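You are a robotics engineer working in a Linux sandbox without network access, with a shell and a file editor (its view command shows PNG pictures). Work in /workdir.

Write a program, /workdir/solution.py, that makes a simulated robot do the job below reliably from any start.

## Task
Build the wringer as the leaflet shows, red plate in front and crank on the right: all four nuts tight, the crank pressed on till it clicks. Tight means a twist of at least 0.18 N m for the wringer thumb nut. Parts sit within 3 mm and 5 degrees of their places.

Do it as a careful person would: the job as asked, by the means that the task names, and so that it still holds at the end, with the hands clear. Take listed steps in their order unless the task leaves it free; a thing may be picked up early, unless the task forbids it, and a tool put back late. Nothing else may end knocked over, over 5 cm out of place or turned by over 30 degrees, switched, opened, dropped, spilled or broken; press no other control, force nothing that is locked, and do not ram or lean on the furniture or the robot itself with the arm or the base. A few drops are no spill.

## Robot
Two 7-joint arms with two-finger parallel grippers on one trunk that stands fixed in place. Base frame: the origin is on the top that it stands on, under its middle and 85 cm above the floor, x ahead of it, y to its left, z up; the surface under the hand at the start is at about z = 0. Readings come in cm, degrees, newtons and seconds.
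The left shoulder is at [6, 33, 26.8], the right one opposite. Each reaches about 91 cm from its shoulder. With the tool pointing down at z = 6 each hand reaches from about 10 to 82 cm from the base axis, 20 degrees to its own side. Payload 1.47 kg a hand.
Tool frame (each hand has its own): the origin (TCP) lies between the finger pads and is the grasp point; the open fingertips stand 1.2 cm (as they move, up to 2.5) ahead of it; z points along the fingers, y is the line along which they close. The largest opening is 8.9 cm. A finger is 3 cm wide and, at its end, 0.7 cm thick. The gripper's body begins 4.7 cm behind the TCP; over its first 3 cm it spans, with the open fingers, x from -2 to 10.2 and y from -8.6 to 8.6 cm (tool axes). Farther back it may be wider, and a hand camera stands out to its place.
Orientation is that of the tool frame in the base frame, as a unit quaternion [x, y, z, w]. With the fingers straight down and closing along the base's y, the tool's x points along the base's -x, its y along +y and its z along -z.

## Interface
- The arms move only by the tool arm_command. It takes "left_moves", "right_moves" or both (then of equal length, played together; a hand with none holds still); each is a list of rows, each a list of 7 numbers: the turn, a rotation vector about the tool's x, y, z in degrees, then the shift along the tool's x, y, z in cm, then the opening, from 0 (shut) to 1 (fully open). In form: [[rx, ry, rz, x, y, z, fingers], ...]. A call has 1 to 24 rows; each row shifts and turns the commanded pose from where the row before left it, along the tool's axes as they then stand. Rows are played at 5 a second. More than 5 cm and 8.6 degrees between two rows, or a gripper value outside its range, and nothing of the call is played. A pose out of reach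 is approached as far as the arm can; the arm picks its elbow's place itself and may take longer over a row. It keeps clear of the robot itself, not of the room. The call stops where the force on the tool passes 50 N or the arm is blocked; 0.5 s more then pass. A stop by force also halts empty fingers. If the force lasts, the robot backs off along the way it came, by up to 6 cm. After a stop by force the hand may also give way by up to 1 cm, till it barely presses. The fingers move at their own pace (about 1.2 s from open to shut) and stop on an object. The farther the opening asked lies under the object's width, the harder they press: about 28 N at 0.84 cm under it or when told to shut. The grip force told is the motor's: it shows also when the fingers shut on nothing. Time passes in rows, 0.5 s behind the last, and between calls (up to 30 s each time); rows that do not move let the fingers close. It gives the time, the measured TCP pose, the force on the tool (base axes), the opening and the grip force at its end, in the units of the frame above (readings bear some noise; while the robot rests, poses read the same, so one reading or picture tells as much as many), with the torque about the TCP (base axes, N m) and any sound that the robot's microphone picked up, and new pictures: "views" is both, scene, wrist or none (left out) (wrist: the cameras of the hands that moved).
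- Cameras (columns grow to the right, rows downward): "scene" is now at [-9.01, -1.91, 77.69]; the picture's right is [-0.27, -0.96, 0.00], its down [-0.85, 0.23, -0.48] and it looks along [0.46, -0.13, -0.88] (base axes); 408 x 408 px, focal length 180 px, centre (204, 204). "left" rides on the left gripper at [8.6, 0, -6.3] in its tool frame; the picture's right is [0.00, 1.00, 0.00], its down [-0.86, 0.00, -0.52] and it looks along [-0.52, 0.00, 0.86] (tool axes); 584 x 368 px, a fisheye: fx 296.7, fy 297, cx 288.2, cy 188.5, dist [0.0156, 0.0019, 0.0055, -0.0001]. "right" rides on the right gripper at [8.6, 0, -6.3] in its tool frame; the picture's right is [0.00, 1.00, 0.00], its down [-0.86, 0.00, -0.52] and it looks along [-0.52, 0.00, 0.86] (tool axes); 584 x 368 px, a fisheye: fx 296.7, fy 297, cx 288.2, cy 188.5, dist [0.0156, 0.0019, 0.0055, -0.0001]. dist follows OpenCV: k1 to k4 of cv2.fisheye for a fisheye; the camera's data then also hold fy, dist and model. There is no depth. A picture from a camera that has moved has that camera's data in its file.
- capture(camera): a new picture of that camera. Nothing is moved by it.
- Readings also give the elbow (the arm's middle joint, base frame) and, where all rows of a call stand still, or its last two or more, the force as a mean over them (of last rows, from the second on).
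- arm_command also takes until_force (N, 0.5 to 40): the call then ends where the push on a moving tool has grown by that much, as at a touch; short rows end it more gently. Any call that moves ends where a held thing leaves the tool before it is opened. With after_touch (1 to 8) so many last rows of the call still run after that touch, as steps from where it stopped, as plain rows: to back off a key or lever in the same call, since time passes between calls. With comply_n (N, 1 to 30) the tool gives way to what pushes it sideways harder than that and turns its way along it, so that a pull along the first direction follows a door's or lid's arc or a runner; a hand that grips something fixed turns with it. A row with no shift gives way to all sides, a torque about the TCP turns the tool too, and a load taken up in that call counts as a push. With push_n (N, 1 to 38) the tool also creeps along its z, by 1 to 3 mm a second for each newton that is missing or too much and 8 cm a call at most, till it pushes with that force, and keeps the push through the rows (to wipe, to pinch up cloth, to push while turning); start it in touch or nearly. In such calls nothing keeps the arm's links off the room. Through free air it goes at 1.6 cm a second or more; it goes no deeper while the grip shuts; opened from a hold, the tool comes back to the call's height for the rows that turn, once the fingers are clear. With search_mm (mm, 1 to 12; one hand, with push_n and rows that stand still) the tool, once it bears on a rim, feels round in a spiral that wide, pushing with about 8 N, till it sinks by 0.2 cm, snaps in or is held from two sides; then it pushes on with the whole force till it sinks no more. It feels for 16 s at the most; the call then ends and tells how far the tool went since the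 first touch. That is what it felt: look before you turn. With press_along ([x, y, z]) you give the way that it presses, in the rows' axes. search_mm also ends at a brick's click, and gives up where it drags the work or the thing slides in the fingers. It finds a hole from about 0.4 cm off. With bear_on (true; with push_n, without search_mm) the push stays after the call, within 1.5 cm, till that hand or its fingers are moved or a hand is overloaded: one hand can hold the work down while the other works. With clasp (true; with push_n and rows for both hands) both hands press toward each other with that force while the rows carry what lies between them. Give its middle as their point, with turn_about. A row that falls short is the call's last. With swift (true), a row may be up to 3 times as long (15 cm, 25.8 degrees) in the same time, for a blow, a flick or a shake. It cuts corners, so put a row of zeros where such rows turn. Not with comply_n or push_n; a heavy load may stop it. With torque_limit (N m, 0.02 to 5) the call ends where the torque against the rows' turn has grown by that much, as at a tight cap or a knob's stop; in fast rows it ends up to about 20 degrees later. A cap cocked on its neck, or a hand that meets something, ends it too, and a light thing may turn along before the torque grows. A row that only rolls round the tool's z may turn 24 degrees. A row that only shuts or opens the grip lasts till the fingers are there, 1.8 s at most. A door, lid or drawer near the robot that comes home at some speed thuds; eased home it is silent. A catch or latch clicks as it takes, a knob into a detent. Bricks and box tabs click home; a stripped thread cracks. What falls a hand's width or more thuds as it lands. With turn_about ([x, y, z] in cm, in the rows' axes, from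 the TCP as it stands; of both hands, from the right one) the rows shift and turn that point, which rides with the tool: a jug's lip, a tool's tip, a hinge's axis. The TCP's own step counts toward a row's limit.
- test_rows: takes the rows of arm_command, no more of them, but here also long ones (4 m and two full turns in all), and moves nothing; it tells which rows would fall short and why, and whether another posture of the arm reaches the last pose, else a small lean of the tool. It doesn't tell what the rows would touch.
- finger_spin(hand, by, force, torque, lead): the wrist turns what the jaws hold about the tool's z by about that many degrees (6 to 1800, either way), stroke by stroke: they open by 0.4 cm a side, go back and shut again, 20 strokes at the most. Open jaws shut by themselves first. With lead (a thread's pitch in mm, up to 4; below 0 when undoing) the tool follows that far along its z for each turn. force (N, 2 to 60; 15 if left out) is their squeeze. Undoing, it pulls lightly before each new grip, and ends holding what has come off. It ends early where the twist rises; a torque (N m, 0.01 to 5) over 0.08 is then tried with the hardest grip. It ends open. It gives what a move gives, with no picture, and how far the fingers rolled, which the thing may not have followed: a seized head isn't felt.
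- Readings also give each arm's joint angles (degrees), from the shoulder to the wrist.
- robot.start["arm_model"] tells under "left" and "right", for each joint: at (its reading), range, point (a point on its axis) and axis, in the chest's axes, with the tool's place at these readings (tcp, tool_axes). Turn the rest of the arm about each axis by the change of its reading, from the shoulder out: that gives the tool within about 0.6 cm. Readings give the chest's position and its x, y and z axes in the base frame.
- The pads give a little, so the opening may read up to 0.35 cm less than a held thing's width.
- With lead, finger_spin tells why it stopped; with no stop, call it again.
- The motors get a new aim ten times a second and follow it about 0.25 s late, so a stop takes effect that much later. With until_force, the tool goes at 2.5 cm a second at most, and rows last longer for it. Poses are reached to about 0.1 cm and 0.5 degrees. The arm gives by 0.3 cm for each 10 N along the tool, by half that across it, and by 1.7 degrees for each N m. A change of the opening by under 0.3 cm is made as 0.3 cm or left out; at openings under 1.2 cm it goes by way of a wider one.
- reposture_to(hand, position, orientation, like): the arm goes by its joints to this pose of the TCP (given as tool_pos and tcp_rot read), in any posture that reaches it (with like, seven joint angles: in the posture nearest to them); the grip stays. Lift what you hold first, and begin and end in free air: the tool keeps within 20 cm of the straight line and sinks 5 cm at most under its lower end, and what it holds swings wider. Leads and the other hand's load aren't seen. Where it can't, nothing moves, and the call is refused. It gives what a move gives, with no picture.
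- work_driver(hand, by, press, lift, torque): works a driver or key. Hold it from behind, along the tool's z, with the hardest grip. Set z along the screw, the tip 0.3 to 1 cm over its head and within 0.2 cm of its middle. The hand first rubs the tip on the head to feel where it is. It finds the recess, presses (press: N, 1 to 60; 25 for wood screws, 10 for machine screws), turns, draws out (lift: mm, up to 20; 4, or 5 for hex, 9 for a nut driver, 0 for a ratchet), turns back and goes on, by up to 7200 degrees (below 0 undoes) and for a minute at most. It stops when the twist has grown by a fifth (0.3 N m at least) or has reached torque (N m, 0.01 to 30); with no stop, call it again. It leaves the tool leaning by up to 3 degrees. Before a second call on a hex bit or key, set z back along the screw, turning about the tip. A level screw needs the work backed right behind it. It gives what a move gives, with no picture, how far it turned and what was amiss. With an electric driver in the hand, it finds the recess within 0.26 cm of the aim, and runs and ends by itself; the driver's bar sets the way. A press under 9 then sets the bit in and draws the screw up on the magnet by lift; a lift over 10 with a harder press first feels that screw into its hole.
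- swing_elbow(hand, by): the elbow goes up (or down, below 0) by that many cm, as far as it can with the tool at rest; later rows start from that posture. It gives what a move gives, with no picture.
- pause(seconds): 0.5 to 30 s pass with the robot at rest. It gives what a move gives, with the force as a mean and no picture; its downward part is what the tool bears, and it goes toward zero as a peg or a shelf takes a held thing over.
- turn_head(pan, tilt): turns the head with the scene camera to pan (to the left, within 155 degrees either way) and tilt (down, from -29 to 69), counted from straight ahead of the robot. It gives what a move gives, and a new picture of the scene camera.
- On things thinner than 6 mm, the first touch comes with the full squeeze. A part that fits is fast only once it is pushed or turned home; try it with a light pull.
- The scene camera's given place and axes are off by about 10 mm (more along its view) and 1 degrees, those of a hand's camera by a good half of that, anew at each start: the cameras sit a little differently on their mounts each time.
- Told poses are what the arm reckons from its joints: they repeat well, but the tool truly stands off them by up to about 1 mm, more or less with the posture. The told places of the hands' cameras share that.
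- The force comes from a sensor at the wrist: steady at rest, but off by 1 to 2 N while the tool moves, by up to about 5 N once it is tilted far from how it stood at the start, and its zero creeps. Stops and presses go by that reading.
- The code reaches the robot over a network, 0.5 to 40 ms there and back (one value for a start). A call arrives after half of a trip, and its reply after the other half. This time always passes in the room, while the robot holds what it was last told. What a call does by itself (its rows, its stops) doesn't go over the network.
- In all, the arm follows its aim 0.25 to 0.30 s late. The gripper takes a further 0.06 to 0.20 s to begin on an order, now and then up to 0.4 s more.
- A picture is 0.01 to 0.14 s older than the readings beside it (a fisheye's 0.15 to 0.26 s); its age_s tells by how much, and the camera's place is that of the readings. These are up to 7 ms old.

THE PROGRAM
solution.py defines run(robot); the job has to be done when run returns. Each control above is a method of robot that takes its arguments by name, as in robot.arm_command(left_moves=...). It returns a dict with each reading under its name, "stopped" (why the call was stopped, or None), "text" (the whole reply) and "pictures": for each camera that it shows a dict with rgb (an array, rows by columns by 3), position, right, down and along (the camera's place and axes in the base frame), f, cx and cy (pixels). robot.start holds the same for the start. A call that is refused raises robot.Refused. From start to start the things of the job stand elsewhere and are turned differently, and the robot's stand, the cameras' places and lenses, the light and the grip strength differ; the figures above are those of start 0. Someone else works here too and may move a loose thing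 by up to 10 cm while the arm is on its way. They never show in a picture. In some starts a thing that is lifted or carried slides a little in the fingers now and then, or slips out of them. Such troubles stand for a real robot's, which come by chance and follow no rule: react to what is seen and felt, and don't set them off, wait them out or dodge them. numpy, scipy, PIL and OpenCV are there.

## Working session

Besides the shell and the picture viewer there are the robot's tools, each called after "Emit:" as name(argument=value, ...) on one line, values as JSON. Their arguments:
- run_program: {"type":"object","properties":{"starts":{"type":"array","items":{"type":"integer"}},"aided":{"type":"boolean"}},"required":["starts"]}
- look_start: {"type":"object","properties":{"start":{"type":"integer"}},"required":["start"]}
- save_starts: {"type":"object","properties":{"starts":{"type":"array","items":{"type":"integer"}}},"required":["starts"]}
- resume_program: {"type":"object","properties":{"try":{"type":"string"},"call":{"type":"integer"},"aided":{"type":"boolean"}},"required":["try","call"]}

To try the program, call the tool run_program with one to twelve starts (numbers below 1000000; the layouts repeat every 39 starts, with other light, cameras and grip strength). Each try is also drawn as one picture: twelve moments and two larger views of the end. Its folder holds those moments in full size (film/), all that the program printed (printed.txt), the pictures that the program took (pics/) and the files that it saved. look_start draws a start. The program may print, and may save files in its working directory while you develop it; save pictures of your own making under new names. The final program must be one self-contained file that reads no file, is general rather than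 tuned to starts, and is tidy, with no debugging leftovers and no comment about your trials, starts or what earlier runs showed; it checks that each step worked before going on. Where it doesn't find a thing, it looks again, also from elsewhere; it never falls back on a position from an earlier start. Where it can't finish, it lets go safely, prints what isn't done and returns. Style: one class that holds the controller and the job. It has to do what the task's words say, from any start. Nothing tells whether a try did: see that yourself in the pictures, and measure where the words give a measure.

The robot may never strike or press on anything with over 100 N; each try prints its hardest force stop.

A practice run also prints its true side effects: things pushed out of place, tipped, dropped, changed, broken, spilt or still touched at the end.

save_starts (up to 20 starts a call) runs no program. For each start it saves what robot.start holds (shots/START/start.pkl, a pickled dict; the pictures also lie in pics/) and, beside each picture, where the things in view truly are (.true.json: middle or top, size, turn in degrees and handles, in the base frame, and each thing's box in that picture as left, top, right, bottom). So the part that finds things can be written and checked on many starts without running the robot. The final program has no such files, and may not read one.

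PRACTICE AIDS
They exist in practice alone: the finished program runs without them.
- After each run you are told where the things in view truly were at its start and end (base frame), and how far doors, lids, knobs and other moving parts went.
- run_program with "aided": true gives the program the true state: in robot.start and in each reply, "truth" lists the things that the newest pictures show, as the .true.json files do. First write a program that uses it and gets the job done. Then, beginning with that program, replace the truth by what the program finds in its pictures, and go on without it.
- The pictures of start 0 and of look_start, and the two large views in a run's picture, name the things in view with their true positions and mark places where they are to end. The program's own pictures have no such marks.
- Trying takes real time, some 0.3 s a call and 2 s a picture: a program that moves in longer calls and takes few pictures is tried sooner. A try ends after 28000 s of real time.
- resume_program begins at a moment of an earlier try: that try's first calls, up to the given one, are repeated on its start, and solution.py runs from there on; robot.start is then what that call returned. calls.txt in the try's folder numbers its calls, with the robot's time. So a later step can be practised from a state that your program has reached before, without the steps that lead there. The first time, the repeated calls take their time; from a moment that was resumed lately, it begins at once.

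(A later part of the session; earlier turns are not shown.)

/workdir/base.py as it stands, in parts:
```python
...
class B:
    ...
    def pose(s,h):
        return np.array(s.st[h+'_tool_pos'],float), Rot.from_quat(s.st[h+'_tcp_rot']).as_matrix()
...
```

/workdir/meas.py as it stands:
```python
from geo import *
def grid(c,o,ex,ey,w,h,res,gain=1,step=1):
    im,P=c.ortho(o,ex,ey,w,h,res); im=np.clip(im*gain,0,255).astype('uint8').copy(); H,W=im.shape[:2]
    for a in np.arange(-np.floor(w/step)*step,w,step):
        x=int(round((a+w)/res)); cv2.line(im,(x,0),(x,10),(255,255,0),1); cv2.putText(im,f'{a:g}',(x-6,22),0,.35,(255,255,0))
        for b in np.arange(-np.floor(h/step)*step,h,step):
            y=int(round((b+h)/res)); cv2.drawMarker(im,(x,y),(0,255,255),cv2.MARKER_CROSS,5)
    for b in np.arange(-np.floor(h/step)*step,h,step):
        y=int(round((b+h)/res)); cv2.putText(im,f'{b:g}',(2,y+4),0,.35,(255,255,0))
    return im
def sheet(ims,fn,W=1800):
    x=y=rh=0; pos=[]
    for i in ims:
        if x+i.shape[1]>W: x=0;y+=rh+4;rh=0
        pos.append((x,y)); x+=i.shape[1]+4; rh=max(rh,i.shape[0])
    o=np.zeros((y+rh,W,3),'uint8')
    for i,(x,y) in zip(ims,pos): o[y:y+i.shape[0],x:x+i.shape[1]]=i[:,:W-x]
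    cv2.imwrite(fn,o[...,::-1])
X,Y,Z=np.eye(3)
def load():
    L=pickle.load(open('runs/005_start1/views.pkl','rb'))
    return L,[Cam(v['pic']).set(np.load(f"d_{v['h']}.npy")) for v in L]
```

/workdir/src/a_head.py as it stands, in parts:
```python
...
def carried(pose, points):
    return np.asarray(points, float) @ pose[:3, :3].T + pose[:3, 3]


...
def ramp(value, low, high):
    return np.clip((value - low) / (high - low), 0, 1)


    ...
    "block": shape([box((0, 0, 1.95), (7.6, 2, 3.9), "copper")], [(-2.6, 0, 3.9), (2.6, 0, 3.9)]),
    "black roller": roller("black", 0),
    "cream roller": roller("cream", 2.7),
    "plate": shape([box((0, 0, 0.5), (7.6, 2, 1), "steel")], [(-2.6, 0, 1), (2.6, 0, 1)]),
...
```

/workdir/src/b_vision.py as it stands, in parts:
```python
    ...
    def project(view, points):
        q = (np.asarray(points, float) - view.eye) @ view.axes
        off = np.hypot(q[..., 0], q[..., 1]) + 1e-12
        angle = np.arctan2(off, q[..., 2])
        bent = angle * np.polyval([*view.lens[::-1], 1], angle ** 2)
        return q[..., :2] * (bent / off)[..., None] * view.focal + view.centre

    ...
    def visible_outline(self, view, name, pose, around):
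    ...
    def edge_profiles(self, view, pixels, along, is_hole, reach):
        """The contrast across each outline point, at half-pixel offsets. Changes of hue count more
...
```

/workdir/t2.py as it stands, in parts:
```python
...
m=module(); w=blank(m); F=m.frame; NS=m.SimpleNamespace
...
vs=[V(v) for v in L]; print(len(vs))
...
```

View /workdir/v/a.png

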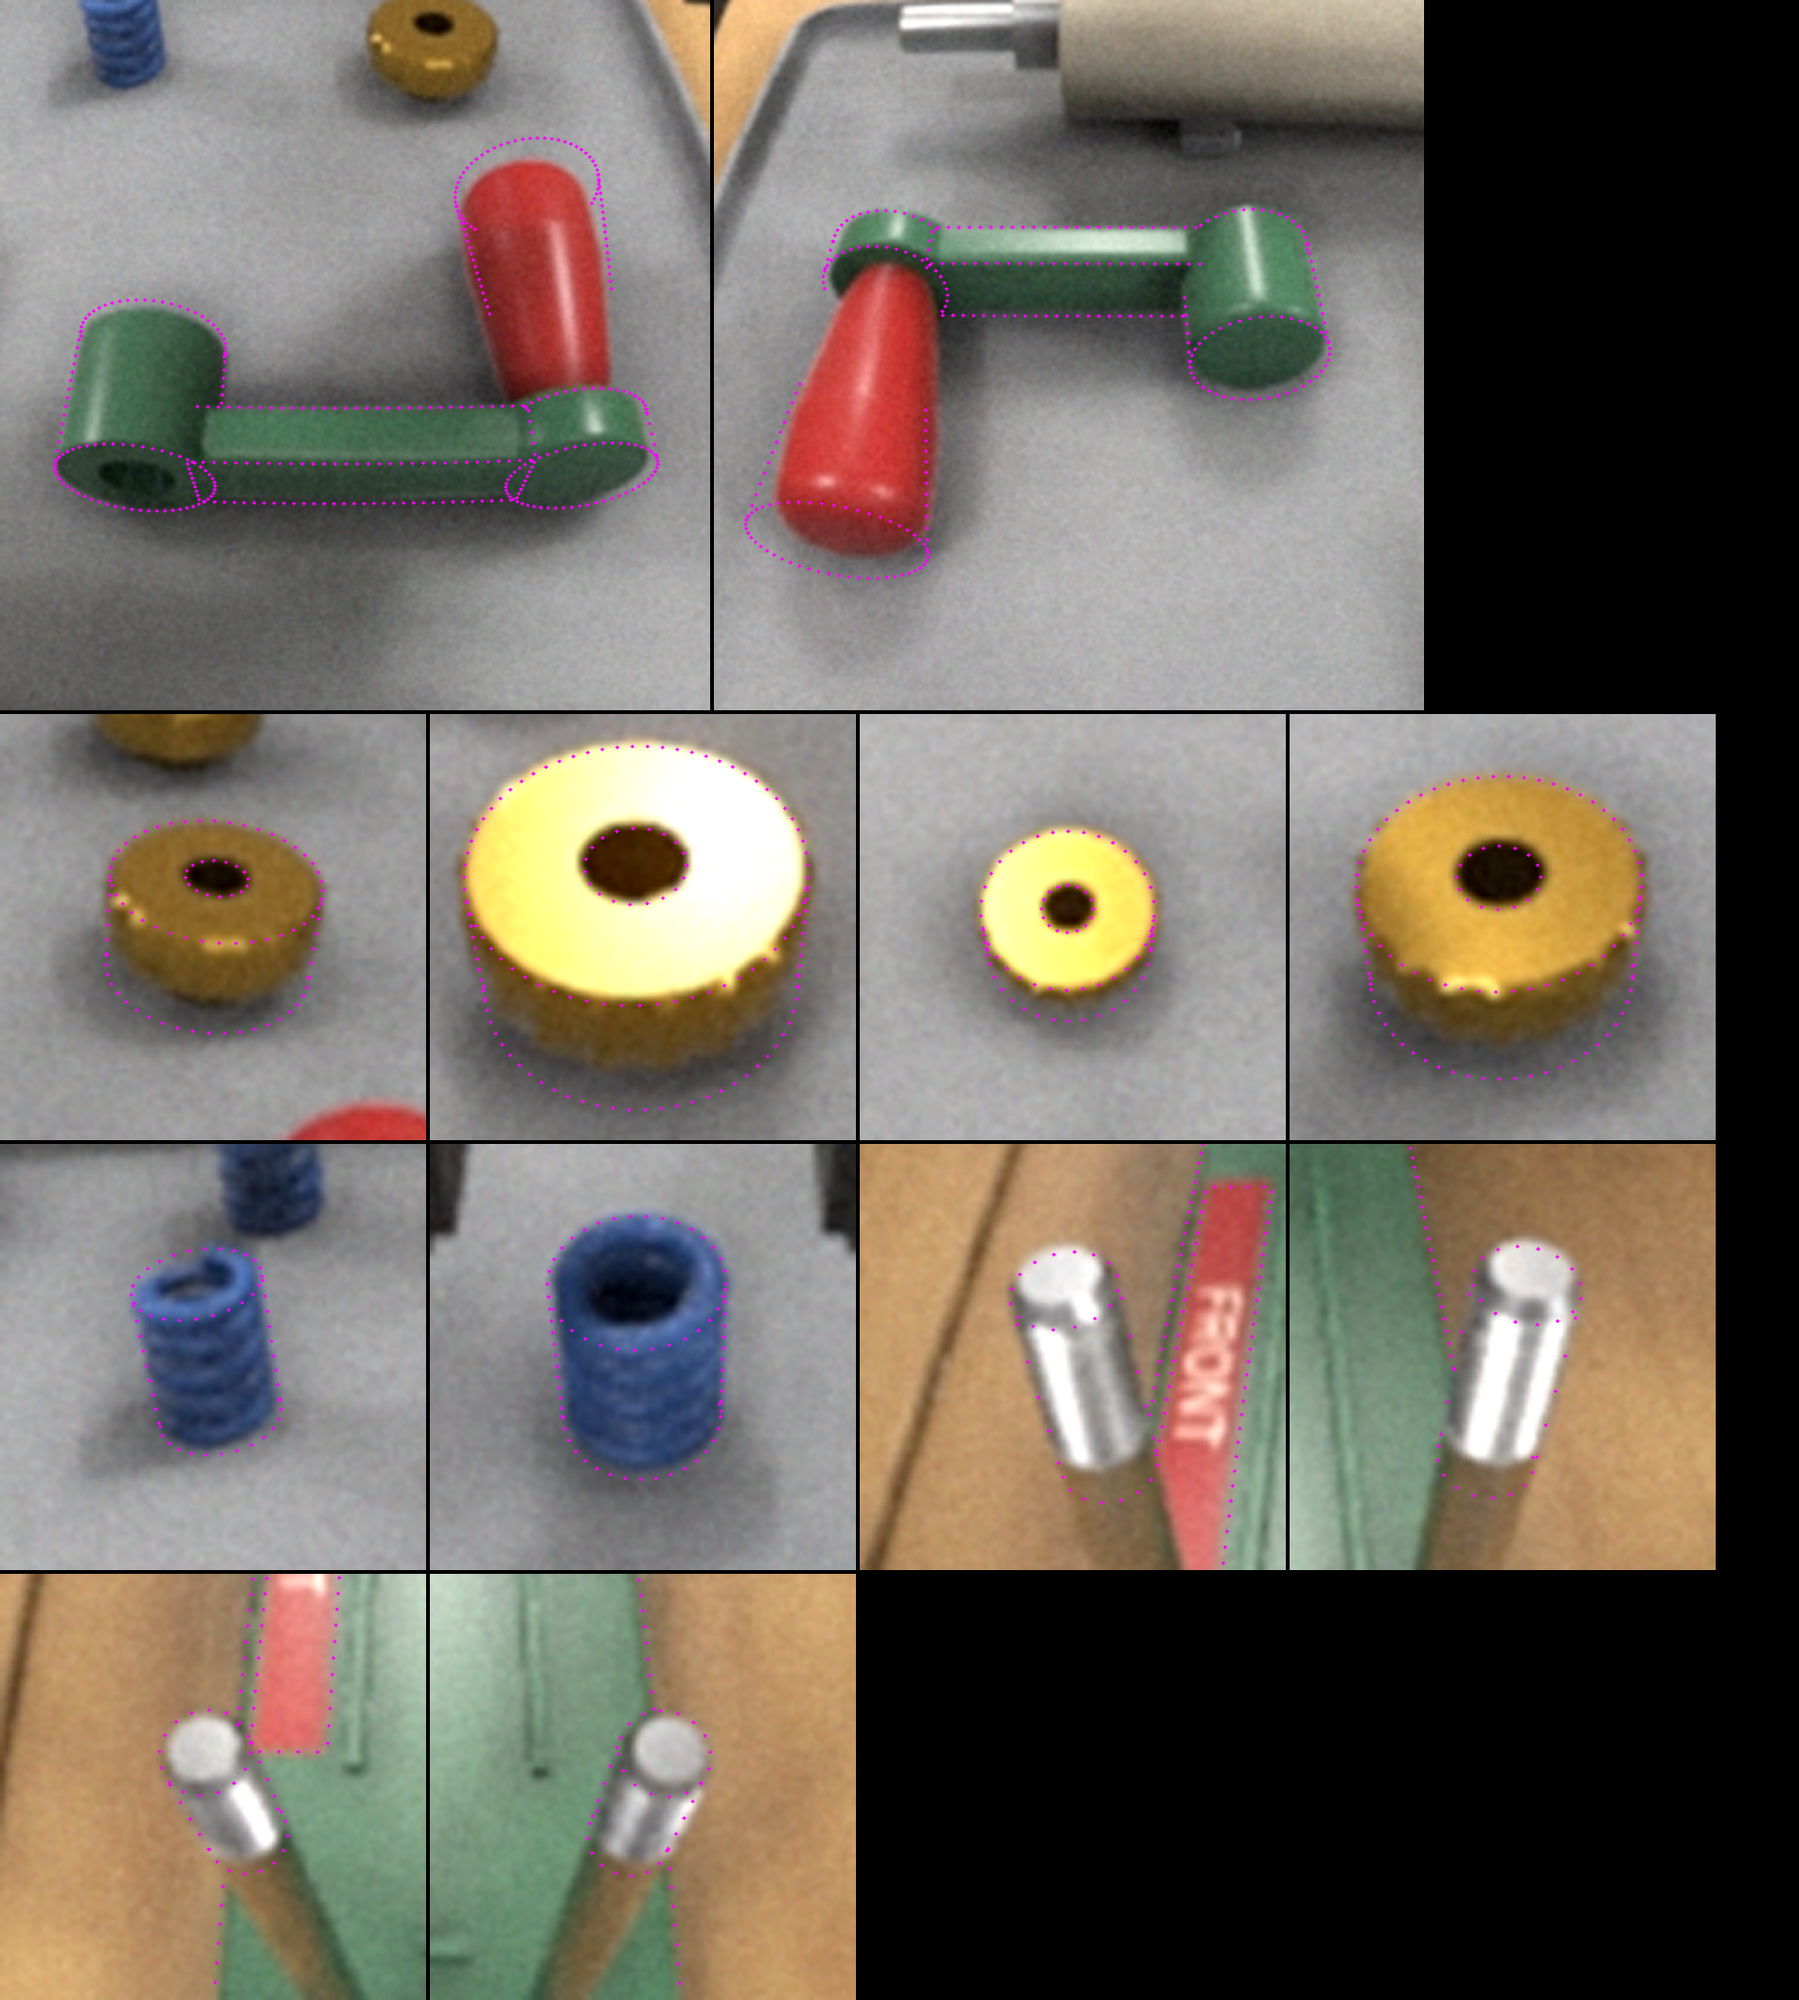

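```bash
cd /workdir && cat > t3.py <<'EOF'
from t2 import *
rod,box,shape=m.rod,m.box,m.shape
def score(name,T,idx):
    tot=0;n=0
    for i in idx:
        v=vs[i]; loc,tan,lab=w.visible_outline(v,name,T,())
        if len(loc)<8: continue
        px=w.project(v,m.carried(T,loc)); al=w.project(v,m.carried(T,loc+.01*tan))-px; al/=np.linalg.norm(al,axis=1,keepdims=True)+1e-12
        ac,wh,st=w.edge_profiles(v,px,al,lab<0,3)
        s=(m.ramp(st,.01,.12)*np.exp(-.5*(wh/1.0)**2)).max(1); tot+=s.mean(); n+=1
    return tot/n
def opt(name,make,p,pose,q,idx):
    keys=list(p); x=np.r_[[p[k] for k in keys],q]
    def f(x):
        m.SHAPES[name]=make(NS(**dict(zip(keys,x)))); return score(name,pose(x[len(keys):]),idx)
    b=f(x); b0=b
    for st in (.1,.05,.05,.025,.025,.012):
        for k in range(len(x)):
            for sg in (1,-1):
                while True:
                    y=x.copy(); y[k]+=sg*st; s=f(y)
                    if s>b+1e-4: x,b=y,s
                    else: break
    f(x); print(name,f'{b0:.3f}->{b:.3f}',{k:round(float(v),2) for k,v in zip(keys,x)},x[len(keys):],flush=True)
def span(a,b): return (a+b)/2,abs(b-a)
def crank(p):
    return shape([rod((0,-p.hl/2,0),p.hr,p.hl,'green',True),box((0,-p.at/2,-3),(p.aw,p.at,4.4),'green'),rod((0,-p.at/2,-p.th),p.er,p.at,'green',True),rod((0,-p.at-p.kl/2,-p.th),p.kr,p.kl,'red',True,p.kt)])
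opt('crank',crank,dict(hl=2.1,hr=1.05,at=.8,aw=1.3,th=6,er=.95,kl=4.1,kr=.85,kt=.25),lambda q:F((q[0],q[1],q[2]),y=90+5*q[4],z=5*q[3]),[29.75,-44.95,1.5,0,0],[11,12,14,15,17,18,22,29,59,60,55])
def nut(p): return shape([rod((0,0,(1.4+p.lo)/2),p.r,1.4-p.lo,'brass')],[(0,0,1.4)],p.b)
opt('nut',nut,dict(lo=.55,r=1.32,b=.38),lambda q:F(q),[25,-54.7,.4],[11,12,14,15,17,18,22,28,59,58,55,23])
def spring(p): return shape([rod((0,0,(p.hi+p.lo)/2),p.r,p.hi-p.lo,'blue')],[(0,0,p.hi)],p.b)
opt('spring',spring,dict(lo=.12,hi=2.08,r=.8,b=.5),lambda q:F((*q,.4)),[31.5,-55],[11,12,14,15,17,18,22,23,54,55,51,52])
def rol(t,d):
    def mk(p): return shape([rod((0,0,0),p.r,2*p.h,t,True),rod((0,0,0),p.sr,2*p.sh,'metal',True),rod((0,-d/2,0),p.jr,2*p.jh+d,'metal',True)]+([rod((0,-p.cy,0),p.cr,p.cl,'metal',True)] if d else []))
    return mk
opt('cream roller',rol('cream',2.7),dict(r=1.9,h=9.4,sr=.8,sh=10.4,jr=.42,jh=12.8,cy=13.65,cr=.75,cl=.5),lambda q:F(q[:3],z=90+3*q[3]),[35.9,-39.44,2.5,0],[11,12,14,15,17,18,24,29,35,62,63,66])
opt('black roller',rol('black',0),dict(r=1.9,h=9.4,sr=.8,sh=10.4,jr=.42,jh=12.8),lambda q:F(q[:3],z=90+3*q[3]),[36.55,7.45,2.5,0.1],[0,1,3,4,6,7,43,44,35,33])
def bed(p):
    return shape([box((0,0,(p.top+p.lo)/2),(p.w,p.l,p.top-p.lo),'green'),box((p.rx,0,2),(p.rw,p.rl,.08),'red')]+[rod((x,y,7.75),.4,11.5) for x,y in m.POSTS]
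      +[rod((x,y,(p.t0+p.t1)/2),p.r,p.t1-p.t0,'metal') for x,y in m.POSTS]+[rod((x,y,p.t2-.01),p.r2,.02,'metal') for x,y in m.POSTS])
opt('bed',bed,dict(top=2,lo=0,w=11,l=27,rx=-4.45,rw=1.5,rl=11,t0=13.85,t1=15.45,r=.4,t2=15.6,r2=.32),lambda q:F((q[0],q[1],0),z=3*q[2]),[32.13,-12.6,.08],[30,31,32,33,34,35,36,43])
def bridge(p):
    return shape([box((0,y,p.h/2),(p.w,p.t,p.h),'green') for y in(-11.5,11.5)]+[box((0,0,p.mh/2),(p.mw,21,p.mh),'green'),box((0,0,(p.rh+.6)/2),(p.rw,p.rl,p.rh-.6),'green')],[(x,y,p.h) for x,y in m.POSTS],p.b)
opt('bridge',bridge,dict(h=.8,w=7.6,t=2.2,mh=.76,mw=2.8,rh=2.4,rw=1.2,rl=9,b=.46),lambda q:F((q[0],q[1],.4),z=90+3*q[2]),[36.59,15.66,.04],[0,1,3,4,6,7,43,44,45])
opt('pan',lambda p:shape([box((0,0,(p.h+p.lo)/2),(p.w,p.l,p.h-p.lo),'white')]),dict(h=1.1,lo=0,w=5.6,l=18),lambda q:F((q[0],q[1],.4),z=90+3*q[2]),[43,-47.7,0],[11,12,14,15,17,18,62,47,51,50])
opt('block',lambda p:shape([box((0,0,p.h/2),(p.w,p.t,p.h),'copper')],[(-p.x,0,p.h),(p.x,0,p.h)],p.b),dict(h=3.9,w=7.6,t=2,x=2.6,b=.46),lambda q:F((q[0],q[1],.4),z=90+3*q[2]),[43.52,-57.68,0],[11,12,14,15,17,18,27,50,51,52])
opt('plate',lambda p:shape([box((0,0,p.h/2),(p.w,p.t,p.h),'steel')],[(-p.x,0,p.h),(p.x,0,p.h)],p.b),dict(h=1,w=7.6,t=2,x=2.6,b=.46),lambda q:F((q[0],q[1],.4),z=90+3*q[2]),[37.7,-57.68,0],[11,12,14,15,17,18,50,51])
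EOF
time python t3.py
```

```text
71
crank 0.488->0.624 {'hl': 2.05, 'hr': 1.05, 'at': 0.75, 'aw': 1.2, 'th': 5.83, 'er': 1.03, 'kl': 4.22, 'kr': 0.96, 'kt': 0.09} [ 29.7   -44.95    1.537   0.137   0.1  ]
nut 0.816->0.873 {'lo': 0.57, 'r': 1.3, 'b': 0.38} [ 25.    -54.675   0.425]
spring 0.814->0.838 {'lo': 0.17, 'hi': 2.14, 'r': 0.79, 'b': 0.47} [ 31.513 -54.975]
cream roller 0.653->0.711 {'r': 1.9, 'h': 9.36, 'sr': 0.83, 'sh': 10.35, 'jr': 0.16, 'jh': 12.81, 'cy': 13.66, 'cr': 0.79, 'cl': 0.5} [ 35.9   -39.465   2.537  -0.037]
black roller 0.575->0.636 {'r': 1.88, 'h': 9.31, 'sr': 0.85, 'sh': 10.35, 'jr': 0.44, 'jh': 12.7} [36.6    7.487  2.525  0.05 ]
bed 0.633->0.745 {'top': 1.95, 'lo': 0.5, 'w': 10.92, 'l': 26.93, 'rx': -4.45, 'rw': 1.4, 'rl': 11.05, 't0': 14.0, 't1': 15.5, 'r': 0.4, 't2': 15.67, 'r2': 0.29} [ 32.155 -12.625   0.055]
bridge 0.656->0.698 {'h': 0.8, 'w': 7.55, 't': 2.15, 'mh': 0.76, 'mw': 2.72, 'rh': 2.36, 'rw': 1.4, 'rl': 8.85, 'b': 0.45} [36.59 15.66  0.04]
pan 0.697->0.873 {'h': 1.2, 'lo': 1.2, 'w': 5.62, 'l': 18.02} [ 43.    -47.688   0.   ]
block 0.696->0.736 {'h': 3.95, 'w': 7.52, 't': 1.95, 'x': 2.6, 'b': 0.45} [ 43.508 -57.68    0.013]
plate 0.698->0.713 {'h': 1.0, 'w': 7.52, 't': 2.01, 'x': 2.6, 'b': 0.44} [ 37.712 -57.68    0.   ]
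real	0m44.423s
user	0m44.251s
sys	0m0.346s
```

```bash
cd /workdir && python - <<'EOF'
import json,glob,collections
import numpy as np
d=json.load(open('shots/1/pics/000_scene.true.json')); print(type(d)); print(json.dumps(d)[:1500])
EOF
```

```text
<class 'dict'>
{"time_s": 0.0, "things": [{"name": "wringer bed", "centre": [32.1, -12.6, 7.8], "size": [27.0, 11.0, 15.6], "yaw": -90.0, "tilt": 0, "foot_top_z": [0.0, 15.6], "box": [174, 186, 226, 225]}, {"name": "bearing block", "centre": [49.0, 25.7, 2.4], "size": [2.0, 7.6, 3.9], "yaw": 0.0, "tilt": 0, "foot_top_z": [0.4, 4.3], "box": [120, 197, 136, 206]}, {"name": "blue spring", "centre": [31.5, 23.0, 1.5], "size": [1.7, 1.7, 2.2], "yaw": -90.0, "tilt": 0, "foot_top_z": [0.4, 2.6]}, {"name": "bearing block", "centre": [43.5, 25.7, 2.4], "size": [2.0, 7.6, 3.9], "yaw": 0.0, "tilt": 0, "foot_top_z": [0.4, 4.3], "box": [120, 205, 137, 215]}, {"name": "blue spring", "centre": [31.5, 28.2, 1.5], "size": [1.7, 1.7, 2.2], "yaw": -90.0, "tilt": 0, "foot_top_z": [0.4, 2.6]}, {"name": "pressure plate", "centre": [37.7, 25.7, 0.9], "size": [2.0, 7.6, 1.0], "yaw": 0.0, "tilt": 0, "foot_top_z": [0.4, 1.4], "box": [123, 216, 138, 223]}, {"name": "black roller", "centre": [36.5, 7.5, 2.5], "size": [3.8, 3.8, 25.6], "yaw": -90.0, "tilt": 90, "foot_top_z": [0.6, 4.4], "box": [157, 193, 170, 233]}, {"name": "bearing block", "centre": [49.0, -57.7, 2.4], "size": [2.0, 7.6, 3.9], "yaw": 0.0, "tilt": 0, "foot_top_z": [0.4, 4.3], "box": [252, 166, 265, 174]}, {"name": "blue spring", "centre": [31.5, -55.0, 1.5], "size": [1.7, 1.7, 2.2], "yaw": -90.0, "tilt": 0, "foot_top_z": [0.4, 2.6]}, {"name": "bearing block", "centre": [43.5, -57.7, 2.4], "size": [2.0, 7.6, 3.9], "yaw": 0.0, "tilt": 0, "foot_top_z": [
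```

```bash
cd /workdir && python - <<'EOF'
import json,glob,collections
import numpy as np
parts={'wringer bed','bearing block','blue spring','pressure plate','black roller','cream roller','white drip pan','wringer bridge','wringer thumb nut'}
for s in range(39):
    T={}
    for f in glob.glob(f'shots/{s}/pics/*.true.json'):
        for t in json.load(open(f))['things']: T[(t['name'],tuple(t.get('centre',t.get('top',[]))))]=t
    o=[]
    for (n,c),t in T.items():
        if n=='wringer bed': o.insert(0,f"BED {c[:2]} {t['yaw']+90:.0f}")
        if n=='black roller': o.insert(0,f"BLK {c[:2]}")
        if n not in parts and 'crank' not in n: o.append(f"{n}{c[:2]} {t['size']} y{t['yaw']:.0f}")
    print(s,' | '.join(o))
EOF
```

```text
0 BLK (36.5, 7.5) | BED (31.3, -13.0) -5
1 BLK (36.5, 7.5) | BED (32.1, -12.6) 0
2 BLK (36.5, 12.5) | BED (32.0, -8.5) 0
3 BLK (36.5, 7.5) | BED (32.9, -13.7) -2
4 BLK (36.5, 7.5) | BED (31.7, -14.0) 0
5 BLK (36.5, 7.5) | BED (31.7, -13.3) 2
6 BLK (36.5, 7.5) | BED (29.6, -12.9) 2
7 BLK (36.5, 2.5) | BED (31.8, -18.8) -6
8 BLK (36.5, 7.5) | BED (32.0, -13.5) 0
9 BLK (36.5, 7.5) | BED (32.0, -13.5) 0
10 BLK (36.5, 7.5) | BED (29.8, -13.2) 4
11 BLK (36.5, 12.5) | BED (32.2, -8.0) 4
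12 BLK (36.5, 7.5) | BED (32.5, -13.3) 2
13 BLK (36.5, 12.5) | BED (31.8, -8.9) 1
14 BLK (36.5, 12.5) | BED (32.0, -8.5) 0
15 BLK (36.5, 7.5) | BED (30.9, -12.7) -2
16 BLK (36.5, 7.5) | BED (32.0, -13.5) 0
17 BLK (36.5, 2.5) | BED (30.5, -18.4) -3
18 BLK (36.5, 7.5) | BED (30.7, -13.8) -10
19 BLK (36.5, 7.5) | BED (31.9, -13.7) -6
20 BLK (36.5, 7.5) | BED (32.0, -13.5) 0
21 BLK (36.5, 7.5) | BED (32.3, -13.1) 0
22 BLK (36.5, 7.5) | BED (32.0, -13.5) 0
23 BLK (36.5, 12.5) | BED (32.0, -8.5) 0
24 BLK (36.5, 7.5) | BED (30.0, -13.9) -6
25 BLK (36.5, 12.5) | BED (31.6, -8.3) -3
26 BLK (36.5, 7.5) | BED (30.4, -13.0) 5
27 BLK (36.5, 7.5) | BED (30.9, -13.5) 0
28 BLK (36.5, 7.5) | BED (31.4, -13.8) 0
29 BLK (36.5, 12.5) | BED (32.0, -8.5) 0
30 BLK (36.5, 12.5) | BED (30.6, -8.2) 5
31 BLK (36.5, 7.5) | BED (29.9, -13.4) 5
32 BLK (36.5, 12.5) | BED (31.8, -8.7) -1
33 BLK (36.5, 7.5) | BED (31.9, -13.4) 6
34 BLK (36.5, 7.5) | BED (31.1, -13.5) 8
35 BLK (36.5, 7.5) | BED (29.9, -13.9) -1
36 BLK (36.5, 7.5) | BED (29.4, -13.6) -4
37 BLK (36.5, 7.5) | BED (32.0, -13.5) 0
38 BLK (36.5, 12.5) | BED (29.4, -8.3) -3
```

```bash
cd /workdir && python - <<'EOF'
import pickle,numpy as np,cv2
from meas import sheet
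ims=[]
for s in range(39):
    p=pickle.load(open(f'shots/{s}/start.pkl','rb'))['pictures']['scene']
    xs=np.arange(95,-5,-.4); ys=np.arange(65,-90,-.4)
    P=np.stack([*np.meshgrid(xs,ys,indexing='ij'),np.zeros((len(xs),len(ys)))],-1)
    q=(P-np.array(p['position']))@np.array([p['right'],p['down'],p['along']]).T
    uv=(q[...,:2]/q[...,2:]*p['f']+[p['cx'],p['cy']]).astype('float32')
    im=cv2.remap(p['rgb'],uv[...,0],uv[...,1],cv2.INTER_CUBIC); cv2.putText(im,str(s),(2,14),0,.5,(255,255,0)); ims.append(im)
sheet(ims,'v/a.png',1970)
EOF
```

```text
(no output)
```

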